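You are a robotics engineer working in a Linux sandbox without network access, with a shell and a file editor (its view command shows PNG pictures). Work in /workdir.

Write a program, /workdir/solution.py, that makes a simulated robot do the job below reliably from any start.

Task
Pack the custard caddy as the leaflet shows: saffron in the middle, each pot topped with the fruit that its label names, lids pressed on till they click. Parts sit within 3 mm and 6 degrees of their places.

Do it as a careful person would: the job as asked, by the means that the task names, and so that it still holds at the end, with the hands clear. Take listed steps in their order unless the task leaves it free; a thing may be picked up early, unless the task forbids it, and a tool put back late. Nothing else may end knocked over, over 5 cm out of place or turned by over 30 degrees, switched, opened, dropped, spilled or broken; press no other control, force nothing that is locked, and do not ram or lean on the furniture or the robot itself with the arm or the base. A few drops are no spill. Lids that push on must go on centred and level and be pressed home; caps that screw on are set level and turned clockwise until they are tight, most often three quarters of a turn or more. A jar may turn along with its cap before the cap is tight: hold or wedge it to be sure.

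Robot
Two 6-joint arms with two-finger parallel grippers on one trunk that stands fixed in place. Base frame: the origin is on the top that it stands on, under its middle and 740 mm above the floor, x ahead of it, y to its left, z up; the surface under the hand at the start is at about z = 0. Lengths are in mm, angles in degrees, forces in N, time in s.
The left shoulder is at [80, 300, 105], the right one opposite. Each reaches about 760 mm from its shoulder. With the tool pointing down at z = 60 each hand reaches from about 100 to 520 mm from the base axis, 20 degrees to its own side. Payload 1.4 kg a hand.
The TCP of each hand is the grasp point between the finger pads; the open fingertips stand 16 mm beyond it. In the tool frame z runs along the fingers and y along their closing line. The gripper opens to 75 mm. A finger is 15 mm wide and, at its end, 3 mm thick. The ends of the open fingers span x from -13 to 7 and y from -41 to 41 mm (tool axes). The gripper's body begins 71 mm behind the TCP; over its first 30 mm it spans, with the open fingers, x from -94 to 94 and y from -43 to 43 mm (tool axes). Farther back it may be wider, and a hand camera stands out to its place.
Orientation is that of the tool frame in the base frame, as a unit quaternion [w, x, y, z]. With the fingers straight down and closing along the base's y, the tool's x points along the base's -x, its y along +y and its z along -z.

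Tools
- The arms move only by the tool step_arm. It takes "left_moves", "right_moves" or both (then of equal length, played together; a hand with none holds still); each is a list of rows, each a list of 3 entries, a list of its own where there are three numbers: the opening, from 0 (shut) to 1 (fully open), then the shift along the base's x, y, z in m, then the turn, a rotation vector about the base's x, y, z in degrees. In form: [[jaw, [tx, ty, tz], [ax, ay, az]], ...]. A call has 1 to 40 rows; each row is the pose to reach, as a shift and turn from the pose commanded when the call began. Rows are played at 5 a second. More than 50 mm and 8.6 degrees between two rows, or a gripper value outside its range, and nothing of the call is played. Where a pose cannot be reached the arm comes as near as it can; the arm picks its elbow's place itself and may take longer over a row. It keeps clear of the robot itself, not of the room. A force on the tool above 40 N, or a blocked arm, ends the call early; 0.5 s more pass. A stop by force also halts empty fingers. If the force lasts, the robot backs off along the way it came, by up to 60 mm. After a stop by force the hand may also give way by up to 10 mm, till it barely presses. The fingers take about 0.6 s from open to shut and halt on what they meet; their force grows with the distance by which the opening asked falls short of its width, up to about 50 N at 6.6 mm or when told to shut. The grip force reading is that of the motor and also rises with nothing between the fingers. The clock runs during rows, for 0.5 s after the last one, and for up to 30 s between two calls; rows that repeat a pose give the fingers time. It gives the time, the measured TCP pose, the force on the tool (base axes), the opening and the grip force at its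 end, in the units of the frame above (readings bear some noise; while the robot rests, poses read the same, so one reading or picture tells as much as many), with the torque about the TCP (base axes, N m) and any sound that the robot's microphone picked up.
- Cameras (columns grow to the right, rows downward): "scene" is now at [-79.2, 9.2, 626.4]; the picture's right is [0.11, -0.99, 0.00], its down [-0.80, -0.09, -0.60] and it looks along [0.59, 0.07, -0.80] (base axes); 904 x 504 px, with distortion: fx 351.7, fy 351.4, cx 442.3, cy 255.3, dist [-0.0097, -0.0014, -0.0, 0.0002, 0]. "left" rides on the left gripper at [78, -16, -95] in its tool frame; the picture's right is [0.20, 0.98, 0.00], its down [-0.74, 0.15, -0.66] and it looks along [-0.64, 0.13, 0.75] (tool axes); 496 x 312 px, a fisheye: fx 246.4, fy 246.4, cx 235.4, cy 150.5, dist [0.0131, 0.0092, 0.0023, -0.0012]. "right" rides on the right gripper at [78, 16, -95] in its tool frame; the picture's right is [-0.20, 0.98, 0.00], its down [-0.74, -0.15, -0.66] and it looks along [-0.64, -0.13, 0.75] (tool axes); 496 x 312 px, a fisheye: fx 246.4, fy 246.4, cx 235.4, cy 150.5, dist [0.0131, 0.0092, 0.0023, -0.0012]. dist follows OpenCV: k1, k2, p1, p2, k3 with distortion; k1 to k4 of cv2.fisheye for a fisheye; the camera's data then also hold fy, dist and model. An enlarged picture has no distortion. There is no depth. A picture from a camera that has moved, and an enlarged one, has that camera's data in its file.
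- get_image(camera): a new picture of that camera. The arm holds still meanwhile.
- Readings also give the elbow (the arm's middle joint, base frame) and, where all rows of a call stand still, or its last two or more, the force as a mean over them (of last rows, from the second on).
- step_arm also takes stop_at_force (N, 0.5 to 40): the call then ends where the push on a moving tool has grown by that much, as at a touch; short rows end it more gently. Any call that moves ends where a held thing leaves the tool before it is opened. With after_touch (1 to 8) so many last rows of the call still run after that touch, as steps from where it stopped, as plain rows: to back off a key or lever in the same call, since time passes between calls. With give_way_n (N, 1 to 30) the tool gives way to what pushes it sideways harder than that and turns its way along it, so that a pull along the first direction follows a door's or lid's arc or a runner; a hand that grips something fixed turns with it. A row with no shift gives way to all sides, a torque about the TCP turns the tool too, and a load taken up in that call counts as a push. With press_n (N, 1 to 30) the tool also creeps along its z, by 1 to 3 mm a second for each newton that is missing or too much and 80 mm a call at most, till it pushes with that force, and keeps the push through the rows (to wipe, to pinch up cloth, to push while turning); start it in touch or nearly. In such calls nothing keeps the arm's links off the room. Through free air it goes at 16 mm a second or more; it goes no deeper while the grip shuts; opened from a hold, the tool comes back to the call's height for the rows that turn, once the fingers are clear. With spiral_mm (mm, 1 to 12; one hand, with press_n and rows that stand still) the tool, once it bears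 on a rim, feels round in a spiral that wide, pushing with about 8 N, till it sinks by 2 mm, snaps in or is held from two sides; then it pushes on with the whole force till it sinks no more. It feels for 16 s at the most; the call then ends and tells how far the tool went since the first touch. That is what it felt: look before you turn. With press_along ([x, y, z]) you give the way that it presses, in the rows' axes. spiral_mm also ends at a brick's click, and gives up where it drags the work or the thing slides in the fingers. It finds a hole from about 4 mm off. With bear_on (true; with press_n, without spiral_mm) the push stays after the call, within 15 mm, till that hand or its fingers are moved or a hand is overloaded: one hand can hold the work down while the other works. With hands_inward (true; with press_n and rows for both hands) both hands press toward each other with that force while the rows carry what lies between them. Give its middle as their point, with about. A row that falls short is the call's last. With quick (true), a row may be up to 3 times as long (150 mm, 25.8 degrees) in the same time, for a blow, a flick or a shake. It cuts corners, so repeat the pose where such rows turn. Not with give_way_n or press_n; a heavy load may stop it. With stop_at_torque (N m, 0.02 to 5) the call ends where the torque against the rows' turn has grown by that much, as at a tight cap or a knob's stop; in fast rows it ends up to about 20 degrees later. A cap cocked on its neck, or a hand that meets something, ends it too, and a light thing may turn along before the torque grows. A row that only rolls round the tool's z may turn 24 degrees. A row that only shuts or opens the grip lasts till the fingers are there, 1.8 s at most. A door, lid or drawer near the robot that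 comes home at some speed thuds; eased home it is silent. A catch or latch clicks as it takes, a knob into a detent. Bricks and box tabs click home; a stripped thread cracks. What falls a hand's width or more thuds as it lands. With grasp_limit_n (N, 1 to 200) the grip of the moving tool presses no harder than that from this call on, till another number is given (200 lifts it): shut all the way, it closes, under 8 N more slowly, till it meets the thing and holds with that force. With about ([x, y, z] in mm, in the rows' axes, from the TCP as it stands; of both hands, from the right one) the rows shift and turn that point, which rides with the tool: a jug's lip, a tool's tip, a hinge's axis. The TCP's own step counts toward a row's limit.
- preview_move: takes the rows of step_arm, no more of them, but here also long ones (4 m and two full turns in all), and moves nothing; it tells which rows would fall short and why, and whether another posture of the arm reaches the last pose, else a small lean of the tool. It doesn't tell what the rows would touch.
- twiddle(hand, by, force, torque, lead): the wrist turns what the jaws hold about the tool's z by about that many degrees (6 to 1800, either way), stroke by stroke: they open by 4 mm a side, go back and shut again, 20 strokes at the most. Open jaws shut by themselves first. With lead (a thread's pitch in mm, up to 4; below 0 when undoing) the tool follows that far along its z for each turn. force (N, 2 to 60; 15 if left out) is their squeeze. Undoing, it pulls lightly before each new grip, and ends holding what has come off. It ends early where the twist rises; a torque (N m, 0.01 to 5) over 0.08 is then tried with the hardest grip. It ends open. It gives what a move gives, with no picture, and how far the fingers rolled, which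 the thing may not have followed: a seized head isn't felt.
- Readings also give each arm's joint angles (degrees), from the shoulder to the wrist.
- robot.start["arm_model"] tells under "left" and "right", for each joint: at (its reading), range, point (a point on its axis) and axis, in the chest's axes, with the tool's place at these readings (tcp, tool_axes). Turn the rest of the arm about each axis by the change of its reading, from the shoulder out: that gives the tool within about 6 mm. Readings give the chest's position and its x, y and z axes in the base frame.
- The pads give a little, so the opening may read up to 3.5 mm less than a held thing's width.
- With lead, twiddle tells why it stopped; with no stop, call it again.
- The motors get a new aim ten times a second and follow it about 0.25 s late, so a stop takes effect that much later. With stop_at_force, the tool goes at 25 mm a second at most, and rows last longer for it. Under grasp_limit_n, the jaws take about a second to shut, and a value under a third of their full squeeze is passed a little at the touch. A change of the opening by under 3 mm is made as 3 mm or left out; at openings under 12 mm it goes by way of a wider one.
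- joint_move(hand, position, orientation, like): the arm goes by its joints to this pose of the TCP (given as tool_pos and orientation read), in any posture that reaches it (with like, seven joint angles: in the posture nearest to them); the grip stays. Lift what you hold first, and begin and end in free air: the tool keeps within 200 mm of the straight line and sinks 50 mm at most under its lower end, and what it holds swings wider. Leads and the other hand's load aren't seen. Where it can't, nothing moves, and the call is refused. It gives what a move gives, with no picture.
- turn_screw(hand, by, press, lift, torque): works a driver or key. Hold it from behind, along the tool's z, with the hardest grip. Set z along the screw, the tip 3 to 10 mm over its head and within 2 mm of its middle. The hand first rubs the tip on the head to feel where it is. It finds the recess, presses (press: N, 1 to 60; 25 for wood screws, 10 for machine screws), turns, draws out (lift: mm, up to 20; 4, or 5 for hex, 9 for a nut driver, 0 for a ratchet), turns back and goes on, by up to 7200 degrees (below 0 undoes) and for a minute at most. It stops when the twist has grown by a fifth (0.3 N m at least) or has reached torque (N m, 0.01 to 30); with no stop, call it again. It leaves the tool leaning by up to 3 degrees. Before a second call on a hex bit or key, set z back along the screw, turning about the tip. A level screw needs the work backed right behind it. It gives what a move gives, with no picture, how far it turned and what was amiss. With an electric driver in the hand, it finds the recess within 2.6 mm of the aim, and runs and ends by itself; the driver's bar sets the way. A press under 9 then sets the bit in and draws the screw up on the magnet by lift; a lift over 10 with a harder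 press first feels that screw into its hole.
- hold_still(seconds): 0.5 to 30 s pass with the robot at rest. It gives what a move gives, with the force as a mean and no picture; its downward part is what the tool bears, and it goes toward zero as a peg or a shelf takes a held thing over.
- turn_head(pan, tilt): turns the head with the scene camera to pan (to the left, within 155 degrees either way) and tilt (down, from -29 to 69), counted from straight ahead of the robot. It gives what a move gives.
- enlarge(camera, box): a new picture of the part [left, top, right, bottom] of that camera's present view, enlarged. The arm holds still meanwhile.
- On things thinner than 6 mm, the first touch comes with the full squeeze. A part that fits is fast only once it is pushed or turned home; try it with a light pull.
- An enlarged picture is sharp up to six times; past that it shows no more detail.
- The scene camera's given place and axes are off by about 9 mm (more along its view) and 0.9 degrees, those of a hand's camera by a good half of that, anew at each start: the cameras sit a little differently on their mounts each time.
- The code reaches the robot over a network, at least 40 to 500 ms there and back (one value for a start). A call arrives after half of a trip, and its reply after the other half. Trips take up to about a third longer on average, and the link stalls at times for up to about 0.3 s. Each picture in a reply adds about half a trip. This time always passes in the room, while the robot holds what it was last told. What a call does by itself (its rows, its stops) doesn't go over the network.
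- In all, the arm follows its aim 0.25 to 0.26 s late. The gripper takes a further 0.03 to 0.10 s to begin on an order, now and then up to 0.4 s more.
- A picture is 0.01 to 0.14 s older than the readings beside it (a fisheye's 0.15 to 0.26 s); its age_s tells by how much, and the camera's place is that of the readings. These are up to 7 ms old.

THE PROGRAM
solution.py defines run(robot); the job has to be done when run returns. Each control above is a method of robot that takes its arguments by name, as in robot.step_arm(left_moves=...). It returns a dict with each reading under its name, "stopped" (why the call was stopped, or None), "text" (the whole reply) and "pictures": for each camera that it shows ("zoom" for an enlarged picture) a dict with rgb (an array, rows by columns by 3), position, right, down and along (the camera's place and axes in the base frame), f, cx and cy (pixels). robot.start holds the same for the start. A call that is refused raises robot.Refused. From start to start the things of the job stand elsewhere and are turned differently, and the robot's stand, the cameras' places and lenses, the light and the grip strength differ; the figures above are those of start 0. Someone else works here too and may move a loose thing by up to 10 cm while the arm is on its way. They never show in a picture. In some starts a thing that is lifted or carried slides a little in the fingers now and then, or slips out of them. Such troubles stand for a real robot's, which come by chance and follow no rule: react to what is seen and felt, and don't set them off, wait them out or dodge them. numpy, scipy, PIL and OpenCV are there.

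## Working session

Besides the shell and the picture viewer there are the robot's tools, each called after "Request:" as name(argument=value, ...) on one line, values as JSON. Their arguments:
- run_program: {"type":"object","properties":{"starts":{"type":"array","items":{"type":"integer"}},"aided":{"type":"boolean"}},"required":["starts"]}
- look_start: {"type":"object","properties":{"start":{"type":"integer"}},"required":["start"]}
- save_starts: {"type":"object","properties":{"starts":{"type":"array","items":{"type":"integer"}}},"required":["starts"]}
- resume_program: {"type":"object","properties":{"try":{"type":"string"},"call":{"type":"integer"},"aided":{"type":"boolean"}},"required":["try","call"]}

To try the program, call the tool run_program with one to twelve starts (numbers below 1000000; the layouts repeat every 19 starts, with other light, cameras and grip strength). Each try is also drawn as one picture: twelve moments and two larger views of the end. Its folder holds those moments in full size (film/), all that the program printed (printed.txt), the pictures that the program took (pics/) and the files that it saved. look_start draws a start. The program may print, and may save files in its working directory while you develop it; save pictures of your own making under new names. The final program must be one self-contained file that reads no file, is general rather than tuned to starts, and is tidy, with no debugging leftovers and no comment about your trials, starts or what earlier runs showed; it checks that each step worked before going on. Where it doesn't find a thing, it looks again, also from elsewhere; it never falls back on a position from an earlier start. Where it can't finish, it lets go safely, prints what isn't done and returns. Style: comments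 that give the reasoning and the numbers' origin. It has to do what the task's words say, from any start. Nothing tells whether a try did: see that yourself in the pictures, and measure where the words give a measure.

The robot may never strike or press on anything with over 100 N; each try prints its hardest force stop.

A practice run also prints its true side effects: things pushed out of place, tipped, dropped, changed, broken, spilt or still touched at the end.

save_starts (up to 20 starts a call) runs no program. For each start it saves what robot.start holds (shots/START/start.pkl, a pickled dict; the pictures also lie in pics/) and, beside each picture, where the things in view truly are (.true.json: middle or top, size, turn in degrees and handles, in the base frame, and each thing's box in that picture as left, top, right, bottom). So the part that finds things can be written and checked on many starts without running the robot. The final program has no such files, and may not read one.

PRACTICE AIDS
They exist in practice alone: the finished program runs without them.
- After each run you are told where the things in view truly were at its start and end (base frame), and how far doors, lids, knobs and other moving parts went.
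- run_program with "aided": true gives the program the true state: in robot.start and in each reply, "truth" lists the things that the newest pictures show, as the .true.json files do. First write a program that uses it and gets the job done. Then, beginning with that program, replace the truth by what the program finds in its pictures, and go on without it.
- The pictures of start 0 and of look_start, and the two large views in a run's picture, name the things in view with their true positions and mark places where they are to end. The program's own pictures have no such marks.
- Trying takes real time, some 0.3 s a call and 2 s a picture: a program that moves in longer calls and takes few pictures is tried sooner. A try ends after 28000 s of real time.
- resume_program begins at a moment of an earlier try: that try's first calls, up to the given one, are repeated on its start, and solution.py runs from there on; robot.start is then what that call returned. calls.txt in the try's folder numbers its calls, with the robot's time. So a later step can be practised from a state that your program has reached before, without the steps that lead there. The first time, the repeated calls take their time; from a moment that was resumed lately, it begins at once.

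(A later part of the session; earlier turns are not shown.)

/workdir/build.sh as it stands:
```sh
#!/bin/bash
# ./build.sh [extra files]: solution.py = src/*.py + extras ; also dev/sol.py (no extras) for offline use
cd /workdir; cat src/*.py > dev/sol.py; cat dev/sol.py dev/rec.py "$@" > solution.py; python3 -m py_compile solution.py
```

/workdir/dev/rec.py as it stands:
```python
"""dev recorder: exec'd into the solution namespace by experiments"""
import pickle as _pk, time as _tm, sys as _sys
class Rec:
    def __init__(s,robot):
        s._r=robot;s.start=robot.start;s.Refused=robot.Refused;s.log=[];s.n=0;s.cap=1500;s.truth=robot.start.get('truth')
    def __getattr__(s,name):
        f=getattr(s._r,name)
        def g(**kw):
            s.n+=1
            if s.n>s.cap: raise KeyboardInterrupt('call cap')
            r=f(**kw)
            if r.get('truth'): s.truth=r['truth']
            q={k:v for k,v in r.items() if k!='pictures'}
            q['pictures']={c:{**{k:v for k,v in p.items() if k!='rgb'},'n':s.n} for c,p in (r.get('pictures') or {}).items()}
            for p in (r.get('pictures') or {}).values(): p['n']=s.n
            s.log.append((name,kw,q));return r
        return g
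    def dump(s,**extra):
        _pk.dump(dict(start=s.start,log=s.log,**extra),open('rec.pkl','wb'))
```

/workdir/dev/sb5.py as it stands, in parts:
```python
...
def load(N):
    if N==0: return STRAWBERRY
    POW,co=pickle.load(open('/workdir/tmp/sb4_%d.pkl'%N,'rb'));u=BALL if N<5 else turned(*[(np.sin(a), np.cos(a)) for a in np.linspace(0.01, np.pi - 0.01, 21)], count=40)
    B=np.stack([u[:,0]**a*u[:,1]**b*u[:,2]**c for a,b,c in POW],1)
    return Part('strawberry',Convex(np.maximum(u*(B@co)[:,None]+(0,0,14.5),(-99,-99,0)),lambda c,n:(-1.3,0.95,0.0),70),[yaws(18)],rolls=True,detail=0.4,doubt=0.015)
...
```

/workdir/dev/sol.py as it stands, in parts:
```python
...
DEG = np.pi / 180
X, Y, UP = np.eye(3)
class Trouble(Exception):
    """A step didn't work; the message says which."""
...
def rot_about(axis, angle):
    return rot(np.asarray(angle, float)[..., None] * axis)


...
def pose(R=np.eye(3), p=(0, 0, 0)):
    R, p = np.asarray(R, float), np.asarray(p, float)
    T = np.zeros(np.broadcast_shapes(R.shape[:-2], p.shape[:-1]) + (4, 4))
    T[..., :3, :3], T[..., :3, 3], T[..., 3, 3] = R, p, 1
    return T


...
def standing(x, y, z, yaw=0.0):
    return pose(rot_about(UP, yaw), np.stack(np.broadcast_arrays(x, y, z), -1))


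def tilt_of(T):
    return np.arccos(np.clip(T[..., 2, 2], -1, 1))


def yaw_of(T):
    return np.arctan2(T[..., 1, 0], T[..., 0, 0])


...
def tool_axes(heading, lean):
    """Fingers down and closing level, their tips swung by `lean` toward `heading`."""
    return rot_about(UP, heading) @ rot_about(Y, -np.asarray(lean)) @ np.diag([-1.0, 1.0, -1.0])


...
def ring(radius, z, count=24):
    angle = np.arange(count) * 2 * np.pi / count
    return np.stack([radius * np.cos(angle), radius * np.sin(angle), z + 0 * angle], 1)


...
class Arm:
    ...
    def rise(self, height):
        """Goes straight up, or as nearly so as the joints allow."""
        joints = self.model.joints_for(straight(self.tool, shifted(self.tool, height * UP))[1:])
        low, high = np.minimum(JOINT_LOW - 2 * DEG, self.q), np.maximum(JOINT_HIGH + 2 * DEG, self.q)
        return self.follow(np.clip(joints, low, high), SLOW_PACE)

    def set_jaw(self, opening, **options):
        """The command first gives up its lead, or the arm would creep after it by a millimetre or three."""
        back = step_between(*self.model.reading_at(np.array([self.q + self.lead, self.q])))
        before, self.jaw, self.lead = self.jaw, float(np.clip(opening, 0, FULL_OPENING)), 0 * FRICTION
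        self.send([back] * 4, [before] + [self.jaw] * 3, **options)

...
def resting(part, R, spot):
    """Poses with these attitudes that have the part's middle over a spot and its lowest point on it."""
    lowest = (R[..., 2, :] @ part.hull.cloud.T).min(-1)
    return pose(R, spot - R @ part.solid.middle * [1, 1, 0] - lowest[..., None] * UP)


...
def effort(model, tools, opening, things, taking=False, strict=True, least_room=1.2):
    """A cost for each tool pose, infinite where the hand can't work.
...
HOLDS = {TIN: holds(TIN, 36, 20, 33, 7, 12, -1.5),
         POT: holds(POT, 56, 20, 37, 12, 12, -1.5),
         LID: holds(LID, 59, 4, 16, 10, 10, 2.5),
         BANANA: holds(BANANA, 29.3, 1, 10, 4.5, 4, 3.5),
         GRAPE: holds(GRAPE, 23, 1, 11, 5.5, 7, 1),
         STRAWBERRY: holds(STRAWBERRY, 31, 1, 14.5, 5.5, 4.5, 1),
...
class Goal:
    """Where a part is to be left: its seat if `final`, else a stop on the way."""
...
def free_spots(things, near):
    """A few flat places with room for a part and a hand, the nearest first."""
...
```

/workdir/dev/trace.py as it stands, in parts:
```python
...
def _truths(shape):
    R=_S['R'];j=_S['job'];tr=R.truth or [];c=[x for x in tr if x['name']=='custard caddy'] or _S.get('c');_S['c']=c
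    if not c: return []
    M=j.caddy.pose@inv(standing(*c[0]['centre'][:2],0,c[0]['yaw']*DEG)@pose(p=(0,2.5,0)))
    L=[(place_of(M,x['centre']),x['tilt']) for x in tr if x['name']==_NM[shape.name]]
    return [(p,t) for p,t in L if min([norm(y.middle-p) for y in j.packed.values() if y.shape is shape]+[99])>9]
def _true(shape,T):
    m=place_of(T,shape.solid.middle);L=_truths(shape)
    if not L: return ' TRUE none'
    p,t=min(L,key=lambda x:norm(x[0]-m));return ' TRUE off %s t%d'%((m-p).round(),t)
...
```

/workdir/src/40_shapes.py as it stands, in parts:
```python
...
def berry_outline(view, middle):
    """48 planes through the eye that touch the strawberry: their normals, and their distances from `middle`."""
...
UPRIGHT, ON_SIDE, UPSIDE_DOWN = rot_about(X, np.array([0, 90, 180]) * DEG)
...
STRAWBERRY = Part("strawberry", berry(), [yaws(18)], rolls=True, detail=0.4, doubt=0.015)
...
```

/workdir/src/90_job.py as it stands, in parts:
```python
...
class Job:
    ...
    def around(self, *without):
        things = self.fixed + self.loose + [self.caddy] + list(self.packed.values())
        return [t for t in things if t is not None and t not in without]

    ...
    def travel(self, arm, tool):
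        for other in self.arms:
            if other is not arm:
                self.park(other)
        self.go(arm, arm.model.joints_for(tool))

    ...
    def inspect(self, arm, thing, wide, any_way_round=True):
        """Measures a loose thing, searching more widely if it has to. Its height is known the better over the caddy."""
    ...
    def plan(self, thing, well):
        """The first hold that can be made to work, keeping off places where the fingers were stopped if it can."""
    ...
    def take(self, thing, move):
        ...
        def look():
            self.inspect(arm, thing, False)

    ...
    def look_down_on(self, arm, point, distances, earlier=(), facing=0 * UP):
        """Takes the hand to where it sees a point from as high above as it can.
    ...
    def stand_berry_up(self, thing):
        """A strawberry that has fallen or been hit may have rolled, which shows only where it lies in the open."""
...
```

```bash
cd /workdir && cat > dev/roll.py <<'EOF'

import os as _os
_seed=int(_os.getcwd().split('start')[-1].split('_')[0]);_rng=np.random.default_rng(_seed);_CYC=[0];_A=[]
_log0=log
def _berry():
    return next((x for x in _S['R'].truth or [] if 'straw' in x['name']),None)
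def log(tag,*a):
    if tag!='attitude': return _log0(tag,*a)
    views,th,R=a;x=_berry() or {}
    _A.append(dict(views=[dict(n=v.n,camera=v.camera,f=v.f,centre=v.centre) for v in views],middle=th.middle,R=R,truth=x,outlines=[berry_outline(v,th.middle) for v in views]));_pk.dump(_A,open('att.pkl','wb'))
    _log0('attitude','tilt %.0f yaw %.0f TRUE tilt %s yaw %s'%(tilt_of(R)/DEG,yaw_of(R)/DEG,x.get('tilt'),x.get('yaw')),_true(th.shape,th.pose))
def _pack_all(self):
    while _CYC[0]<_CYCLES or self.berry_in_doubt:
        thing=self.handled=next(t for t in self.loose if t.shape is STRAWBERRY)
        if not self.berry_in_doubt:
            spot=free_spots(self.around(thing),thing.middle)[int(_rng.integers(2))]
            move=plan(self.arms,thing,HOLDS[STRAWBERRY][0],Goal(resting(STRAWBERRY,UPRIGHT,spot),True),self.around(thing))
            if move.cost==np.inf: move=self.plan(thing,'strawberry')
            arm=move.arm;self.look_down_on(arm,thing.middle,[170,200]);self.inspect(arm,thing,True,False)
            self.take(thing,move)
            tools=pose(tool_axes(_rng.random(300)*2*np.pi,_rng.uniform(-50,50,300)*DEG)@rot_about(X,_rng.uniform(-30,30,300)*DEG),spot+55*UP)
            ok=effort(arm.model,tools,50,self.around(thing))<np.inf
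            tl=tilt_of(tools@arm.load.grasp)*ok
            self.travel(arm,tools[np.argmax(tl*_rng.uniform(.5,1,300))]);_CYC[0]+=1
            arm.set_jaw(50);arm.load=None;arm.rise(40);self.berry_in_doubt=True
            self.look_down_on(arm,spot,[240,280]);arm.look(spot+ring(120,0))
            L=_truths(STRAWBERRY);log('DROP',_berry())
            if not L: raise Trouble('dropped out of sight')
            thing.pose=standing(*(L[0][0]+_rng.normal(0,1.5,3)*[1,1,0]-14.5*UP),_rng.random()*6.28)
        self.stand_berry_up(thing)
        log('RESULT','doubt',self.berry_in_doubt,_berry());self.berry_in_doubt=False
Job.pack_all=_pack_all
_CYCLES=3
EOF
./build.sh dev/trace.py dev/roll.py
```

```text
(no output)
```

Request:
run_program(starts=[419,421], aided=true)

```text
start 419: the program ran to its end; ended at 500 s after 249 calls; force stops 0; side effects: none; picture: runs/079_start419/film.png
truly, at the start (base frame, mm): custard caddy middle [317.0, -100.0, 15.0], turned -90.0 degrees; saffron tin middle [234.0, 286.0, 30.0], turned -171.0 degrees; custard pot middle [177.0, 111.0, 32.0], turned 10.0 degrees; custard pot middle [289.0, 169.0, 37.0], turned 169.0 degrees; custard pot middle [160.0, 211.0, 27.0], turned 101.0 degrees; custard pot middle [368.0, 171.0, 37.0], turned 90.0 degrees; ripe strawberry middle [147.0, -181.0, 14.0], turned 153.0 degrees; seedless grape middle [161.0, -249.0, 11.0], turned 36.0 degrees; apple piece middle [238.0, -302.0, 21.0], turned -143.0 degrees; banana slice middle [235.0, 34.0, 13.0], turned 9.0 degrees; dome lid middle [262.0, -424.0, 32.0], turned 98.0 degrees; dome lid middle [297.0, -576.0, 27.0], turned 19.0 degrees; dome lid middle [373.0, -417.0, 32.0], turned 87.0 degrees; dome lid middle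 [390.0, -500.0, 32.0], turned -113.0 degrees; pot board middle [318.0, 175.0, 5.0], turned -90.0 degrees; lid board middle [323.0, -419.0, 5.0], turned -93.0 degrees
truly, at the end (base frame, mm): custard caddy middle [317.0, -100.0, 15.0], turned -90.0 degrees; saffron tin middle [234.0, 286.0, 30.0], turned -171.0 degrees; custard pot middle [177.0, 111.0, 32.0], turned 10.0 degrees; custard pot middle [289.0, 169.0, 37.0], turned 169.0 degrees; custard pot middle [160.0, 211.0, 27.0], turned 101.0 degrees; custard pot middle [368.0, 171.0, 37.0], turned 90.0 degrees; ripe strawberry middle [489.0, -380.0, 14.0], turned -17.0 degrees; seedless grape middle [161.0, -249.0, 11.0], turned 36.0 degrees; apple piece middle [238.0, -302.0, 21.0], turned -143.0 degrees; banana slice middle [235.0, 34.0, 13.0], turned 9.0 degrees; dome lid middle [262.0, -424.0, 32.0], turned 98.0 degrees; dome lid middle [297.0, -576.0, 27.0], turned 19.0 degrees; dome lid middle [373.0, -417.0, 32.0], turned 87.0 degrees; dome lid middle [390.0, -500.0, 32.0], turned -113.0 degrees; lid board middle [323.0, -419.0, 5.0], turned -93.0 degrees; pot board middle [318.0, 175.0, 5.0], turned -90.0 degrees
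Not done: the tin at the middle well, the pot at the apple well, the pot at the banana well, the pot at the strawberry well, the pot at the grape well, the apple at the apple well, the banana at the banana well, the strawberry at the strawberry well, the grape at the grape well, the lid at the apple well, the lid at the banana well, the lid at the strawberry well, the lid at the grape well.
calls 249 real 244 cpu 32

start 421: the program ran to its end; ended at 805 s after 419 calls; force stops 0; side effects: none; picture: runs/079_start421/film.png
truly, at the start (base frame, mm): custard caddy middle [363.0, 14.0, 15.0], turned -91.0 degrees; saffron tin middle [390.0, 449.0, 20.0], turned 40.0 degrees; custard pot middle [433.0, 356.0, 37.0], turned -167.0 degrees; custard pot middle [324.0, 273.0, 37.0], turned 91.0 degrees; custard pot middle [222.0, 379.0, 31.0], turned 118.0 degrees; custard pot middle [424.0, 274.0, 37.0], turned 91.0 degrees; ripe strawberry middle [225.0, -103.0, 14.0], turned 10.0 degrees; seedless grape middle [342.0, -161.0, 21.0], turned 149.0 degrees; apple piece middle [254.0, -193.0, 21.0], turned -147.0 degrees; banana slice middle [476.0, 206.0, 18.0], turned 97.0 degrees; dome lid middle [312.0, -320.0, 32.0], turned -16.0 degrees; dome lid middle [314.0, -423.0, 29.0], turned -79.0 degrees; dome lid middle [409.0, -331.0, 32.0], turned 77.0 degrees; dome lid middle [498.0, -275.0, 27.0], turned 10.0 degrees; lid board middle [355.0, -283.0, 5.0], turned -90.0 degrees; pot board middle [374.0, 277.0, 5.0], turned -89.0 degrees
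truly, at the end (base frame, mm): custard caddy middle [357.0, -41.0, 15.0], turned -90.0 degrees; saffron tin middle [390.0, 449.0, 20.0], turned 40.0 degrees; custard pot middle [433.0, 356.0, 37.0], turned -167.0 degrees; custard pot middle [324.0, 273.0, 37.0], turned 91.0 degrees; custard pot middle [222.0, 379.0, 31.0], turned 118.0 degrees; custard pot middle [424.0, 274.0, 37.0], turned 91.0 degrees; ripe strawberry middle [207.0, 196.0, 14.0], turned 100.0 degrees; seedless grape middle [342.0, -161.0, 21.0], turned 149.0 degrees; apple piece middle [254.0, -193.0, 21.0], turned -147.0 degrees; banana slice middle [476.0, 206.0, 18.0], turned 97.0 degrees; dome lid middle [312.0, -320.0, 32.0], turned -16.0 degrees; dome lid middle [314.0, -423.0, 29.0], turned -79.0 degrees; dome lid middle [409.0, -331.0, 32.0], turned 77.0 degrees; dome lid middle [498.0, -275.0, 27.0], turned 10.0 degrees; lid board middle [355.0, -283.0, 5.0], turned -90.0 degrees; pot board middle [374.0, 277.0, 5.0], turned -89.0 degrees
Starting afresh: something is in the fingers' way at the strawberry.
Starting afresh: the strawberry isn't where it was.
Not done: the tin at the middle well, the pot at the apple well, the pot at the banana well, the pot at the strawberry well, the pot at the grape well, the apple at the apple well, the banana at the banana well, the strawberry at the strawberry well, the grape at the grape well, the lid at the apple well, the lid at the banana well, the lid at the strawberry well, the lid at the grape well.
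calls 419 real 462 cpu 123
```

```bash
cd /workdir; for d in runs/079_start*; do echo $d; grep -E "attitude|DROP|RESULT|TROUBLE|plan|gripped" $d/trace.txt | sed "s/'name': 'ripe strawberry', //; s/'size': [^]]*], //; s/, 'foot_top.*//" | cut -c1-150; done
```

```text
runs/079_start419
66 gripped w 29.6 f 4.0
74 DROP {'centre': [502.0, -400.0, 14.0], 'yaw': 84.0, 'tilt': 50
88 attitude tilt 48 yaw 82 TRUE tilt 50 yaw 84.0  TRUE off [-0. -0. -0.] t50
88 plan strawberry upright cost 8.5 right final (False, True, 0) lean 22 at [ 492. -395.   14.]
98 gripped w 30.9 f 1.4
118 attitude tilt 4 yaw -70 TRUE tilt 0 yaw -69.0  TRUE off [-1. -1.  0.] t0
118 RESULT doubt False {'centre': [488.0, -412.0, 14.0], 'yaw': -69.0, 'tilt': 0
129 gripped w 28.9 f 4.1
138 DROP {'centre': [403.0, -340.0, 24.0], 'yaw': 29.0, 'tilt': 46
151 attitude tilt 43 yaw 30 TRUE tilt 46 yaw 29.0  TRUE off [-1. -1. -1.] t46
151 plan strawberry upright cost 6.5 right final (False, True, 0) lean 22 at [ 392. -336.   23.]
163 gripped w 29.9 f 0.9
184 attitude tilt 3 yaw -153 TRUE tilt 0 yaw -153.0  TRUE off [-2. -0.  1.] t0
184 RESULT doubt False {'centre': [399.0, -335.0, 24.0], 'yaw': -153.0, 'tilt': 0
195 gripped w 29.6 f 3.7
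204 DROP {'centre': [483.0, -360.0, 14.0], 'yaw': 79.0, 'tilt': 42
217 attitude tilt 41 yaw 78 TRUE tilt 42 yaw 79.0  TRUE off [-0.  1. -1.] t42
217 plan strawberry upright cost 8.8 right final (False, True, 0) lean 22 at [ 473. -354.   13.]
227 gripped w 29.2 f 2.9
247 attitude tilt 2 yaw -16 TRUE tilt 0 yaw -17.0  TRUE off [-0. -1.  1.] t0
247 RESULT doubt False {'centre': [489.0, -380.0, 14.0], 'yaw': -17.0, 'tilt': 0
runs/079_start421
77 TROUBLE something is in the fingers' way at the strawberry
96 plan strawberry upright cost 3.0 right final (False, True, 0) lean 0 at [ 207. -107.   15.]
105 gripped w 30.7 f 3.5
126 attitude tilt 3 yaw -138 TRUE tilt 0 yaw -139.0  TRUE off [-3. -1.  2.] t0
126 RESULT doubt False {'centre': [197.0, -104.0, 14.0], 'yaw': -139.0, 'tilt': 0
138 gripped w 28.4 f 5.2
145 DROP {'centre': [181.0, -71.0, 13.0], 'yaw': 165.0, 'tilt': 75
159 attitude tilt 79 yaw 166 TRUE tilt 75 yaw 165.0  TRUE off [-2. -1. -3.] t75
159 plan strawberry upright cost 20.1 right final (False, True, 0) lean 67 at [163. -74.   9.]
168 gripped w 29.1 f 3.7
176 TROUBLE the strawberry isn't where it was
207 attitude tilt 48 yaw -174 TRUE tilt 50 yaw -168.0  TRUE off [-1. -0. -1.] t50
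207 plan strawberry upright cost 7.8 right final (False, True, 0) lean 38 at [191. -89.  13.]
217 gripped w 29.8 f 3.6
237 attitude tilt 3 yaw -38 TRUE tilt 0 yaw -37.0  TRUE off [-1. -1. -1.] t0
237 RESULT doubt False {'centre': [198.0, -91.0, 14.0], 'yaw': -37.0, 'tilt': 0
248 gripped w 29.4 f 4.1
256 DROP {'centre': [179.0, -86.0, 13.0], 'yaw': -15.0, 'tilt': 75
269 attitude tilt 73 yaw -14 TRUE tilt 75 yaw -15.0  TRUE off [-2. -2. -2.] t75
269 plan strawberry upright cost 17.3 right final (False, True, 0) lean 52 at [159. -89.  11.]
277 gripped w 29.8 f 2.3
296 attitude tilt 46 yaw 20 TRUE tilt 50 yaw 21.0  TRUE off [ 2. -3.  0.] t50
296 plan strawberry upright cost 6.6 right final (False, True, 0) lean 45 at [168. -83.  14.]
304 gripped w 30.2 f 3.1
323 attitude tilt 7 yaw -45 TRUE tilt 0 yaw -46.0  TRUE off [-2. -1. -2.] t0
323 RESULT doubt False {'centre': [199.0, -75.0, 14.0], 'yaw': -46.0, 'tilt': 0
335 gripped w 28.8 f 3.7
342 DROP {'centre': [211.0, -102.0, 14.0], 'yaw': 161.0, 'tilt': 173
355 attitude tilt 169 yaw 160 TRUE tilt 173 yaw 161.0  TRUE off [ 0. -4. -2.] t173
355 plan strawberry upright cost 32.1 left final (False, True, 0) lean 128 at [ 194. -107.   12.]
366 gripped w 29.3 f 2.2
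388 attitude tilt 74 yaw -11 TRUE tilt 75 yaw -12.0  TRUE off [-4. -2.  2.] t75
388 plan strawberry upright cost 9.9 left final (False, True, 0) lean 37 at [197. 201.  15.]
396 gripped w 30.5 f 0.3
417 attitude tilt 8 yaw 101 TRUE tilt 0 yaw 100.0  TRUE off [-1. -0.  0.] t0
417 RESULT doubt False {'centre': [207.0, 196.0, 14.0], 'yaw': 100.0, 'tilt': 0
```

```bash
cd /workdir && cat build.sh build_final.sh && wc -l src/*.py && awk 'length > 120' src/*.py | head && grep -n "berry_in_doubt\|self.handled\|def recheck\|def report\|def pack\|def stand_berry_up\|def measure_berry" src/90_job.py
```

```text
#!/bin/bash
# ./build.sh [extra files]: solution.py = src/*.py + extras ; also dev/sol.py (no extras) for offline use
cd /workdir; cat src/*.py > dev/sol.py; cat dev/sol.py dev/rec.py "$@" > solution.py; python3 -m py_compile solution.py
#!/bin/bash
# solution.py = src/*.py without the log lines
cd /workdir; cat src/*.py > dev/sol.py
python3 - <<'PY'
import re
s=open('/workdir/dev/sol.py').read()
s=s.replace('def log(*a):\n    pass\n\n\n','')
s=re.sub(r'(?m)^ *log\(.*\n','',s)
open('/workdir/solution.py','w').write(s)
print(len(s.splitlines()),'lines; longest',max(map(len,s.splitlines())))
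PY
python3 -m py_compile solution.py
    21 src/00_head.py
    99 src/10_geometry.py
   136 src/20_kinematics.py
   326 src/30_edges.py
    79 src/35_solids.py
   329 src/40_shapes.py
   219 src/50_robot.py
   109 src/60_room.py
   285 src/70_survey.py
   231 src/80_plan.py
   800 src/90_job.py
  2634 total
36:        self.bumps, self.silent, self.handled = [], set(), None
37:        self.berry_in_doubt = False
142:        self.berry_in_doubt |= part is STRAWBERRY
154:        places = [self.handled.middle] if self.handled else []
594:    def measure_berry(self, thing):
610:    def stand_berry_up(self, thing):
616:                self.berry_in_doubt = False
628:    def pack(self, part, well):
631:        if part is STRAWBERRY and self.berry_in_doubt:
632:            for self.handled in [t for t in self.loose if t.shape is part]:
633:                self.stand_berry_up(self.handled)
640:            self.handled = thing
662:    def recheck(self):
686:        self.handled = thing
742:    def pack_all(self):
752:                self.nudge(self.handled)
753:                raise Trouble("the %s can't be gripped where it lies" % self.handled.shape.name)
763:                known = self.loose = [thing for thing in self.loose if thing is not self.handled]
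768:                self.pinpoint_new(known if self.handled else self.loose)
791:    def report(self):
```

```bash
cd /workdir && cat src/90_job.py
```

```text
# ---------------------------------------------------------------------------
# The job.
# ---------------------------------------------------------------------------

FRUITS = {"apple": APPLE, "banana": BANANA, "strawberry": STRAWBERRY, "grape": GRAPE}
# The leaflet draws the apple's skin and the strawberry's tip toward the caddy's +y, and the banana seeds up.
TURNED_AS_DRAWN = (APPLE, STRAWBERRY)
NEEDED = {TIN: 1, POT: 4, LID: 4, **{fruit: 1 for fruit in FRUITS.values()}}
# The leaflet's steps, in its order.
STAGES = [[(TIN, "middle")], [(POT, well) for well in WELLS],
          [(FRUITS[well], well) for well in WELLS], [(LID, well) for well in WELLS]]
# How far a part may sit beside its place (mm).
TOLERANCE = 3.0
# The robot itself ends a call at 40 N.
PRESS_FORCES = (12, 17, 21, 24, 27, 30, 33, 36)


def log(*a):
    pass


class Load:
    """A thing in the fingers. `grasp` is its pose in the tool's frame, `taken` that at the grip."""

    def __init__(self, thing, hold, grasp, opening):
        self.thing, self.hold, self.grasp, self.taken, self.opening = thing, hold, grasp, grasp, opening


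class Job:
    def __init__(self, robot):
        self.robot, self.head = robot, None
        self.arms = [Arm(robot, "left"), Arm(robot, "right")]
        self.caddy, self.fixed, self.loose, self.packed = None, ROBOT_PARTS, [], {}
        self.bumps, self.silent, self.handled = [], set(), None
        self.berry_in_doubt = False
        # A picture with nothing usable in it shows up as a failed computation.
        self.troubles = (Trouble, robot.Refused, ValueError, IndexError, ArithmeticError, cv2.error)

    # --- what is where ---

    def around(self, *without):
        things = self.fixed + self.loose + [self.caddy] + list(self.packed.values())
        return [t for t in things if t is not None and t not in without]

    @property
    def boards(self):
        return [t for t in self.fixed if t.shape is Board]

    def caddy_shape(self):
        return Caddy([well for part, well in self.packed if part in (TIN, POT)])

    def seat(self, part, well):
        return self.caddy.pose @ seat_in_caddy(part, well)

    def near_seat(self, thing, well):
        return norm(thing.pose[:3, 3] - self.seat(thing.shape, well)[:3, 3]) < 5

    def over_caddy(self, thing):
        return Caddy.solid.beside(self.caddy.own(thing.middle)) < 1

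    def move_caddy(self, T):
        for thing in filter(self.over_caddy, self.loose):
            thing.pose = T @ inv(self.caddy.pose) @ thing.pose
        self.caddy = Thing(Caddy, T)
        for (part, well), thing in self.packed.items():
            thing.pose = self.seat(part, well)

    def hide_packed(self, view):
        for thing in self.packed.values():
            view.hide(thing.outline, 1.5)
        return view

    def missing(self, part):
        return NEEDED.get(part, 1) - sum(thing.shape is part for thing in self.around())

    def sweep(self, view, margin):
        """Adds the missing parts that a top view shows beside the known things."""
        for thing in self.around(*ROBOT_PARTS, *self.boards):
            view.hide(thing.cloud, margin)
        self.loose += find_large(POT, self.missing(POT), view, custard_map(view), self.boards)
        self.loose += find_small(list(filter(self.missing, (TIN, *FRUITS.values(), LEMON))), view, self.boards)
        self.loose += find_large(LID, self.missing(LID), view, lid_map(view), self.boards)

    def survey(self):
        """Finds everything anew with the scene camera; only what is known to lie on the caddy is kept."""
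        self.head = self.head or Head(self.robot)
        tiles = self.head.tiles()
        self.move_caddy(self.head.find_caddy(tiles, self.caddy_shape(), [self.caddy.pose] if self.caddy else []))
        view = self.head.overview(tiles)
        leaflet = find_leaflet(view, self.caddy.pose)
        for thing in leaflet:
            view.hide(thing.cloud, 6)
        self.fixed = ROBOT_PARTS + leaflet + find_boards(view)
        self.loose = list(filter(self.over_caddy, self.loose))
        self.sweep(view, 2)
        # Of two things that touch in the picture, the second shows once the first is known.
        if any(map(self.missing, NEEDED)):
            self.sweep(view, 2)
        log("survey", self)

    def scan(self, arm, place, radius, distances, earlier=(), sought=None):
        """A View of a place from above, less the known things.

        A part may lie on the caddy and its pots, though. These are shown unless a pot is still
        to come, for which they would be mistaken.
        """
        self.look_down_on(arm, place, distances, earlier)
        if Caddy.solid.beside(self.caddy.own(place)) < 30:
            self.follow_caddy(arm)
        wide, view = arm.look(place + ring(300, 0)), arm.look(place + ring(radius, 0))
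        wide.hide(self.caddy.cloud)
        view.plain, view.white = False, wide.white
        pots = [thing for thing in self.packed.values() if thing.shape is POT]
        view.screens = [self.caddy] + pots * (len(pots) == len(WELLS))
        for thing in self.around(*ROBOT_PARTS, *self.boards, *view.screens, sought):
            view.hide(thing.outline, 2)
        return view

    @property
    def supports(self):
        return self.boards + [self.caddy] + list(self.packed.values())

    def pinpoint(self, thing):
        """Measures a find from two sides, however it may lie. A false one doesn't fit both views in one place."""
        part, arm, views, pairs = thing.shape, self.arms[int(thing.middle[1] < 0)], [], []
        for _ in range(2):
            views.append(self.scan(arm, thing.middle, 70, [220, 260], views, thing))
        for view, other in (views, views[::-1]):
            as_found = fit(part, thing.pose, view, part.leeway(thing.pose, 5, 10), tries=3)
            for first in [as_found] + hunt(part, view, thing.middle, 24, self.supports, 200)[:25]:
                # The other view mostly tells how far away it is.
                second = fit(part, first.pose, other, part.leeway(first.pose, (1.5, 1.5, 5), 5, view.camera[:3, :3]))
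                both = np.sqrt(merit(view, part, first) * merit(other, part, second))
                # It can't lie in anything. It seldom lies higher up, on another loose thing.
                sunk = lift_needed(part, second.pose, self.supports)
                pairs.append((both / (1 + max(sunk - 5, 0) / 10 + np.clip(-sunk - 6, 0, 20) / 100), second.pose))
        value, T = max(pairs, key=lambda pair: pair[0])
        log("pinpoint", views, thing, value, T)
        thing.pose = T
        self.berry_in_doubt |= part is STRAWBERRY
        # True parts come to 0.4 or more, false ones to 0.3 at most.
        if value < 0.34:
            self.loose.remove(thing)

    def pinpoint_new(self, known):
        for thing in [t for t in self.loose if t.shape in NEEDED]:
            if not any(other.shape is thing.shape and norm(other.middle - thing.middle) < 12 for other in known):
                self.pinpoint(thing)

    def search(self):
        """Seeks what is missing with the hands' cameras: where it was last, on the caddy, then all over the table."""
        places = [self.handled.middle] if self.handled else []
        places += [self.caddy.middle + side * Y for side in (-20, 20)]
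        places += [np.array([x, y, 0]) for y, x in zip(*grid([-90, -290, -490, 90, 290, 490], [230, 450]))]
        for place in places:
            if not any(map(self.missing, NEEDED)):
                break
            arm = self.arms[int(place[1] < self.caddy.middle[1])]
            view, known = self.scan(arm, place * [1, 1, 0] + 30 * UP, 160, [300, 340]), list(self.loose)
            self.sweep(top_view([view]), 8)
            log("search", self, view)
            self.pinpoint_new(known)
            for part in filter(self.missing, NEEDED):
                tried = []
                for found in hunt(part, view, place, 130, self.supports, 1200 if part is LID else 400):
                    thing = Thing(part, found.pose)
                    if len(tried) == 3 or merit(view, part, found) < 0.2 or not self.missing(part):
                        break
                    if all(norm(thing.middle - middle) > 25 for middle in tried):
                        log("fallen", view, thing, found, place)
                        tried.append(thing.middle)
                        self.loose.append(thing)
                        self.pinpoint(thing)

    def sight_caddy(self, arm, shift, turn, tries=2):
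        """The caddy as this arm's camera sees it now, past what is packed and what is held."""
        T = self.caddy.pose
        view = self.hide_packed(arm.look(place_of(T, block((-110, -115, CADDY_TOP), (110, 110, CADDY_TOP + 0.1), 30))))
        for thing in self.loose:
            view.hide(thing.outline, 1.5)
        # Before its calibration an arm can be 45 mm out.
        for guesses in (T, shifted(T, np.vstack([ring(8 + 2 * shift, 0, 6), ring(12 + 4 * shift, 0, 10)]))):
            found = fit(self.caddy_shape(), guesses, view, freedom(shift, turn, lever=view.eye - T[:3, 3]), tries)
            log("caddy", view, self.caddy_shape(), found, T)
            if found.score > 0.45:
                return found.pose
        raise Trouble("the caddy isn't where it was")

    def follow_caddy(self, arm):
        """Takes the caddy to be where the hand sees it, so that the arm's own errors cancel."""
        self.move_caddy(self.sight_caddy(arm, 2, 0.6))

    def calibrate(self, arm):
        """Finds the camera's place from the fingers, and the arm's errors from eight views of the caddy."""
        view = arm.look(place_of(arm.tool, finger_points(arm.opening)[:72]))
        view.camera, view.hidden = np.eye(4), 0 * view.hidden
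        guess = inv(arm.model.mount)
        fingers = fit(Fingers(arm.opening), guess, view, freedom(6, 0.5, lever=-guess[:3, 3]), tries=4)
        sightings = []
        while len(sightings) < 8:
            tools = outlooks(arm.model, self.caddy.middle, [240, 320], self.around(), 39)
            tools = tools[tools[:, 2, 3] > 130]
            joints = arm.model.joints_for(tools)
            # Each view is as unlike the earlier ones as can be; the inner joints count for more.
            novelty = [norm((joints - q) * [2, 1.5, 1.5, 1, 1, 0.5]) for q, _ in sightings]
            self.travel(arm, tools[np.argmax(np.min(novelty, 0) if novelty else arm.model.slack(tools))])
            seen = self.sight_caddy(arm, *((8, 3, 4) if len(sightings) < 2 else (3, 0.8)))
            sightings.append((arm.q, self.caddy.pose @ inv(seen) @ arm.camera))
            arm.model = arm.model.calibrated(sightings, fingers if fingers.score > 0.5 else None)
        arm.calibrated = True
        log("calibrated", arm, fingers, sightings)

    # --- getting about ---

    def check(self, arm, went_through):
        """After a move: the load is still there, and nothing stopped the arm."""
        load = arm.load
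        if load:
            load.thing.pose = arm.tool @ load.grasp
            if arm.opening < load.opening - 6 or (arm.lost_hold and not went_through):
                # Fingers that haven't shut may still cradle it, so they go on as if they held it.
                load.opening = arm.opening
                if arm.opening < 3:
                    arm.load = None
                    self.loose.remove(load.thing)
                log("slip", arm, load)
                raise Trouble("the %s slipped in the fingers" % load.thing.shape.name)
        if not went_through:
            raise Trouble("the %s arm was stopped: %s" % (arm.side, arm.reply["stopped"] or "something is in its way"))

    def go(self, arm, joints):
        points, held = hand_points(max(arm.jaw, arm.opening), arm.model.mount), arm.load and arm.load.thing
        if held:
            points = np.vstack([points, place_of(arm.load.grasp, held.shape.solid.cloud)])
        path = way_between(arm.model, arm.q, joints, points, self.around(held))
        if path is None:
            raise Trouble("the %s arm finds no free way" % arm.side)
        self.check(arm, arm.follow(path, CARRY_PACE if held else FREE_PACE))

    def travel(self, arm, tool):
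        for other in self.arms:
            if other is not arm:
                self.park(other)
        self.go(arm, arm.model.joints_for(tool))

    def park(self, arm):
        if abs(arm.q - REST[arm.side]).max() > 4 * DEG:
            self.go(arm, REST[arm.side])

    # --- measuring parts with a hand's camera ---

    def look_at(self, arm, thing, margin):
        """A close View. The hand's shadow spoils the hues, so any change of colour counts as an edge."""
        view = arm.look(thing.middle + BALL * (norm(thing.shape.solid.half[1:]) + margin))
        view.plain, view.screens = False, [self.caddy] if thing.pose[2, 3] < CADDY_TOP + 30 else []
        opaque = self.boards + [other for other in self.packed.values() if other.shape in (TIN, POT)]
        view.screens += [other for other in opaque if other.shape.solid.beside(other.own(thing.middle)) > 0]
        return view

    def inspect(self, arm, thing, wide, any_way_round=True):
        """Measures a loose thing, searching more widely if it has to. Its height is known the better over the caddy."""
        part, (height, doubt) = thing.shape, (0.5, 0.03) if self.over_caddy(thing) else (2.0, None)
        view = self.look_at(arm, thing, 22 if wide else 8)
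        guesses = thing.pose[None]
        if wide and any_way_round and not self.over_caddy(thing):
            rests = part.rests[:1] if part.spins and tilt_of(thing.pose) < 45 * DEG else part.rests
            guesses = np.concatenate([guesses, resting_guesses(part, view, thing.middle, self.boards, rests)])
            view.plain = True
        shift, turn = (4, 8) if wide else (1.5, 3)
        fits = [fit(part, T, view, part.lying_leeway(T, shift, turn, height), 2, doubt) for T in guesses]
        found = max(fits, key=lambda f: f.score * f.shown
                    + (tip_merit(view, f.pose, thing.pose) if part is STRAWBERRY else 0))
        log("inspect", view, part, found, thing.pose)
        if found.is_real(view) and (wide or found.score > 0.45):
            # The banana slice's outline is the same either way up; only a good look at a face tells which it is.
            other_way = part is BANANA and found.pose[:3, 2] @ thing.pose[:3, 2] < -0.5
            thing.pose = turned_over(found.pose) if other_way else found.pose
            if part is BANANA and wide and any_way_round and found.score > 0.55:
                view.screens = self.around(thing)
                thing.pose = seeds_on_top(view, thing.pose)
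                log("seeds", thing.pose[:3, 2].round(2).tolist())
        elif not wide:
            self.inspect(arm, thing, True, False)
        else:
            self.loose.remove(thing)
            raise Trouble("the %s isn't where it was" % part.name)

    def check_grasp(self, arm):
        """Measures how the held part sits in the fingers: as it did before, unless it is seen to have slid."""
< truncated lines 292-502 >
... < low_enough:
                self.let_go(arm)
                break
            self.check(arm, arm.rise(entry + 10))
        else:
            raise Trouble("the %s won't go in" % part.name)
        self.check(arm, arm.rise(LIFT))

    def look_down_on(self, arm, point, distances, earlier=(), facing=0 * UP):
        """Takes the hand to where it sees a point from as high above as it can.

        It keeps 35 degrees off any earlier views, and off the plane of a face with the given normal.
        Where there is no room at these distances, it looks from farther away.
        """
        for farther in (0, 60, 120):
            tools = outlooks(arm.model, point, np.add(distances, farther), self.around(), 20, 20 * DEG)
            if len(tools):
                break
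        if len(tools):
            sights = unit((tools @ arm.model.mount)[:, :3, 3] - point)
            worth = np.arcsin(sights[:, 2]) - 0.15 * norm(step_between(arm.tool, tools)[:, 3:])
            worth += 3 * np.minimum(abs(sights @ facing), 35 * DEG)
            for view in earlier:
                worth += 3 * np.minimum(norm(sights - unit(view.eye - point)), 35 * DEG)
            self.travel(arm, tools[np.argmax(worth)])

    def sits_right(self, arm, thing, well, allowed):
        """Is a part down and level, within `allowed` of its seat? None if it isn't seen there."""
        part = thing.shape
        self.follow_caddy(arm)
        seat = self.seat(part, well)
        guess = standing(*seat[:3, 3], yaw_of(thing.pose))
        view = self.look_at(arm, Thing(part, guess), 12)
        if part in FRUITS.values():
            # It lies at a known height, which tells its distance better than its size does.
            found = fit(part, guess, view, part.leeway(guess, (2, 2, 0.3), (1, 1, 12)), tries=4, doubt=0.03)
            # One that has rolled to the pot's wall would pass for a poorly lit one in the middle unless sought there.
            guesses = shifted(guess, np.vstack([0 * UP, ring(7, 2, 6)]))
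            astray = fit(part, guesses, view, lambda T: part.leeway(T, 3.5, 12))
        else:
            found = fit(part, guess, view, part.leeway(guess, (0.6, 0.6, 1.5), 0.7), tries=3)
            astray = fit(part, guess, view, part.leeway(guess, 3.5, 7), tries=5)
        log("slid", found.score, astray.score)
        found = astray if astray.score > found.score + 0.1 else found
        log("placed", view, part, found, guess)
        if not found.is_real(view):
            return None
        thing.pose = found.pose
        offset = thing.middle - place_of(seat, part.solid.middle)
        return bool(norm(offset[:2]) <= allowed and offset[2] <= 4 and tilt_of(inv(seat) @ found.pose) <= 5 * DEG)

    def press(self, arm, lid):
        """Presses a lid with the shut fingers' tips on the middle of its top; true if it has clicked."""
        axes = tool_axes(*grid(HEADINGS * DEG, np.arange(-30, 46, 7.5) * DEG))
        # A leaning finger touches with the lower corner of its tip.
        corner = np.where(axes[:, 2, :1] < -0.05, 6, np.where(axes[:, 2, :1] > 0.05, -7, 0)) * X + FINGERTIP * UP
        tools = pose(axes, place_of(lid.pose, 2 * LID.solid.middle) - (axes @ corner[..., None])[..., 0])
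        cost = effort(arm.model, tools, 0, self.around(lid), strict=False)
        tool = tools[np.argmin(cost + norm(step_between(arm.tool, tools)[:, 3:]))]
        self.travel(arm, shifted(tool, 14 * UP))
        arm.set_jaw(0, grasp_limit_n=10)
        arm.settle(shifted(tool, 5 * UP), 1.5)
        self.check(arm, arm.glide(tool))
        log("above", arm, tool, "")
        arm.press(PRESS_FORCES)
        log("pressed", arm.clicked, arm.reply["stopped"] or "")
        self.check(arm, arm.rise(LIFT + 15))
        return any(a.clicked for a in self.arms)

    def finish(self, arm, thing, well, refusals):
        """Checks a part that was left at its seat, and presses it if it's a lid. Is it home?"""
        part, allowed = thing.shape, TOLERANCE
        if part in FRUITS.values():
            # The error in measuring is kept back, less of it with each try; the other parts' seats centre them.
            allowed -= max(1.0 - 0.2 * refusals, 0.3)
            self.look_down_on(arm, place_of(self.seat(part, well), part.solid.middle), [170, 200])
        if part is LID and any(a.clicked for a in self.arms):
            # It has caught as it was set on, so it needs no look, only the press.
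            thing.pose = self.seat(part, well)
        elif not self.sits_right(arm, thing, well, allowed):
            return False
        if part in TURNED_AS_DRAWN and not refusals:
            # A heading is measured to about a degree. A wrong one earns a second laying, but no third.
            return abs(yaw_of(inv(self.seat(part, well)) @ thing.pose)) < 5 * DEG
        if part is not LID or self.press(arm, thing) or self.press(arm, thing):
            self.silent.discard(well)
            return True
        # A lid that stays silent is set on anew once; after that it is left, and reported at the end.
        again = well in self.silent
        self.silent.add(well)
        return again

    def measure_berry(self, thing):
        """Finds from six sides which way up the strawberry lies; true if it is on its flat side."""
        arm, views = self.arms[int(thing.middle[1] < 0)], []
        for _ in range(6):
            self.look_down_on(arm, thing.middle, [170, 200], views)
            if not views:
                self.inspect(arm, thing, True, False)
            views.append(self.look_at(arm, thing, 22))
        R = berry_attitude([berry_outline(view, thing.middle) for view in views])
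        log("attitude", views, thing, R)
        # On any other side it lies 35 degrees or more from level.
        level = tilt_of(R) < 20 * DEG
        R = least_turn(R[:, 2], UP) @ R if level else R
        thing.pose = pose(R, thing.middle - R @ STRAWBERRY.solid.middle)
        return level

    def stand_berry_up(self, thing):
        """A strawberry that has fallen or been hit may have rolled, which shows only where it lies in the open."""
        for _ in range(6):
            things = self.around(thing)
            in_the_open = all(other.distance(thing.middle) > 35 for other in things if other.shape is not Board)
            if in_the_open and self.measure_berry(thing):
                self.berry_in_doubt = False
                return
            for hold, spot in product(HOLDS[STRAWBERRY], free_spots(things, thing.middle)[:2]):
                move = plan(self.arms, thing, hold, Goal(resting(STRAWBERRY, UPRIGHT, spot), True), things + self.bumps)
                if move.cost < np.inf:
                    break
            else:
                return
            log("plan", STRAWBERRY, "upright", move, thing)
            self.take(thing, move)
            self.set_down(move.arm, move.goal)

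    def pack(self, part, well):
        """Brings a part to its seat; false if none of its kind can be gripped as things stand."""
        refusals = 0
        if part is STRAWBERRY and self.berry_in_doubt:
            for self.handled in [t for t in self.loose if t.shape is part]:
                self.stand_berry_up(self.handled)
        for _ in range(8):
            things = [t for t in self.loose if t.shape is part]
            choices = [(self.plan(t, well), t) for t in list(filter(self.over_caddy, things)) or things]
            if not choices:
                raise Trouble("no %s is in sight" % part.name)
            move, thing = min(choices, key=lambda c: c[0].cost)
            self.handled = thing
            if move.cost == np.inf:
                return False
            log("plan", part, well, move, thing)
            move = self.approach(thing, well, move)
            if move.cost == np.inf:
                continue
            # Seen from this side, a part may turn out to be at its seat already.
            home = self.near_seat(thing, well) and not refusals and self.finish(move.arm, thing, well, refusals)
            if not home:
                self.take(thing, move)
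                if not move.goal.final:
                    self.set_down(move.arm, move.goal)
                    continue
                self.insert(move.arm, well, move.goal.any_spin)
                home = self.finish(move.arm, thing, well, refusals)
            if home:
                self.count_in(thing, well)
                return True
            refusals += 1
        raise Trouble("the %s doesn't come to sit right" % part.name)

    def recheck(self):
        """Whatever went wrong may have shifted a part that has nothing packed on top of it yet."""
        for part, well in [step for stage in STAGES[2::-1] for step in stage if step in self.packed]:
            thing = self.packed[part, well]
            if any(w == well and other.middle[2] > thing.middle[2] for (_, w), other in self.packed.items()):
                continue
            column = thing.middle + np.arange(0, 80, 10)[:, None] * UP
            fallen = [other for other in self.loose if other.distance(column).min() < 8]
            if fallen:
                # It can't be seen now. A fruit counts as loose until whatever has hit it is cleared away.
                if part in FRUITS.values() and not self.near_seat(fallen[0], well):
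                    self.loose.append(self.packed.pop((part, well)))
                continue
            arm = self.arms[int(thing.middle[1] < 0)]
            self.look_down_on(arm, thing.middle, [170, 200])
            self.loose.append(self.packed.pop((part, well)))
            right = self.sits_right(arm, thing, well, TOLERANCE - 0.3)
            if right:
                self.count_in(thing, well)
            elif right is None:
                self.loose.remove(thing)

    def clear_away(self, thing, well):
        """Takes a part off the caddy that lies there before its turn; false if it can't be gripped."""
        self.handled = thing
        move = self.plan(thing, well)
        if move.cost < np.inf:
            log("plan", thing.shape, "aside", move, thing)
            move = self.approach(thing, well, move)
        if move.cost < np.inf:
            self.take(thing, move)
            self.put_aside(move.arm)
        return move.cost < np.inf

    def count_in(self, thing, well):
        self.loose.remove(thing)
        self.packed[thing.shape, well] = thing
        self.move_caddy(self.caddy.pose)
        for arm in self.arms:
            arm.clicked = False

    def stages(self):
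        """What is left to do, stage by stage."""
        stages = [[step for step in stage if step not in self.packed] for stage in STAGES]
        return [stage for stage in stages if stage]

    def put_aside(self, arm):
        """Sets the load down on the nearest free spot that works, upright or else as it is held."""
        thing = arm.load.thing
        rests, R = thing.shape.rests, thing.pose[:3, :3]
        levelled = least_turn(R @ rests[np.argmax(rests[:, 2] @ R[2]), 2], UP) @ R
        for attitude, any_spin in ((UPRIGHT, True), (levelled, False)):
            for spot in free_spots(self.around(thing), thing.middle):
                try:
                    return self.set_down(arm, Goal(resting(thing.shape, attitude, spot), any_spin))
                except Trouble:
                    if not arm.load:
                        raise
        self.lower_in_place(arm)

    def lower_in_place(self, arm):
        thing = arm.load.thing
        thing.pose = shifted(thing.pose, lift_needed(thing.shape, thing.pose, self.boards + [self.caddy]) * UP)
        arm.glide(thing.pose @ inv(arm.load.grasp), stop_at_force=8)
        self.let_go(arm)
        arm.rise(2 * LIFT)

    def withdraw(self, arm):
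        """Takes a hand up clear of all things, and out of the way once it has set down what it holds."""
        if abs(arm.q - REST[arm.side]).max() > 4 * DEG:
            arm.rise(max(130 - arm.tool[2, 3], 0) + 1)
        if arm.load:
            self.check(arm, True)
            self.put_aside(arm)
        self.park(arm)

    def clear_hands(self):
        for arm in self.arms:
            self.withdraw(arm)

    def pack_all(self):
        """Within a stage the wells farthest from the arm that usually serves come first, to save reaching over."""
        while self.stages():
            stage, *later = self.stages()
            foot = FOOT["left" if stage[0][0] is POT else "right"]
            stage.sort(key=lambda step: -norm((self.seat(*step)[:3, 3] - foot)[:2]))
            strays = [(thing, well) for steps in later for part, well in steps for thing in self.loose
                      if thing.shape is part and self.over_caddy(thing)
                      and not any(self.near_seat(thing, other) for other in WELLS)]
            if not (any(self.clear_away(*stray) for stray in strays) or any(self.pack(*step) for step in stage)):
                self.nudge(self.handled)
                raise Trouble("the %s can't be gripped where it lies" % self.handled.shape.name)

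    def work(self):
        """Starts afresh from a new survey after any trouble, for as long as that brings the job on."""
        fruitless = 0
        while fruitless < 6:
            done = len(self.packed)
            try:
                self.clear_hands()
                # Nothing is taken for granted about the thing that gave the trouble.
                known = self.loose = [thing for thing in self.loose if thing is not self.handled]
                self.survey()
                for arm in self.arms:
                    if not arm.calibrated:
                        self.calibrate(arm)
                self.pinpoint_new(known if self.handled else self.loose)
                self.search()
                self.recheck()
                self.search()
                self.pack_all()
                self.clear_hands()
                return
            except self.troubles as trouble:
                log("TROUBLE", trouble)
                print("Starting afresh: %s." % trouble)
                fruitless = 0 if len(self.packed) > done else fruitless + 1
        self.give_up()

    def give_up(self):
        """Leaves nothing in the hands, and the hands out of the way if they can get there."""
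        for arm in self.arms:
            for step in (self.put_aside, self.lower_in_place, self.withdraw):
                try:
                    if arm.load or step == self.withdraw:
                        step(arm)
                except self.troubles as trouble:
                    print("While giving up: %s." % trouble)

    def report(self):
        left = ["the %s at the %s well" % (part.name, well) for stage in self.stages() for part, well in stage]
        left += ["the click of the %s pot's lid" % well for well in sorted(self.silent)]
        print("Not done: %s." % ", ".join(left) if left else "The caddy is packed.")


def run(robot):
    job = Job(robot)
    job.work()
    job.report()
```

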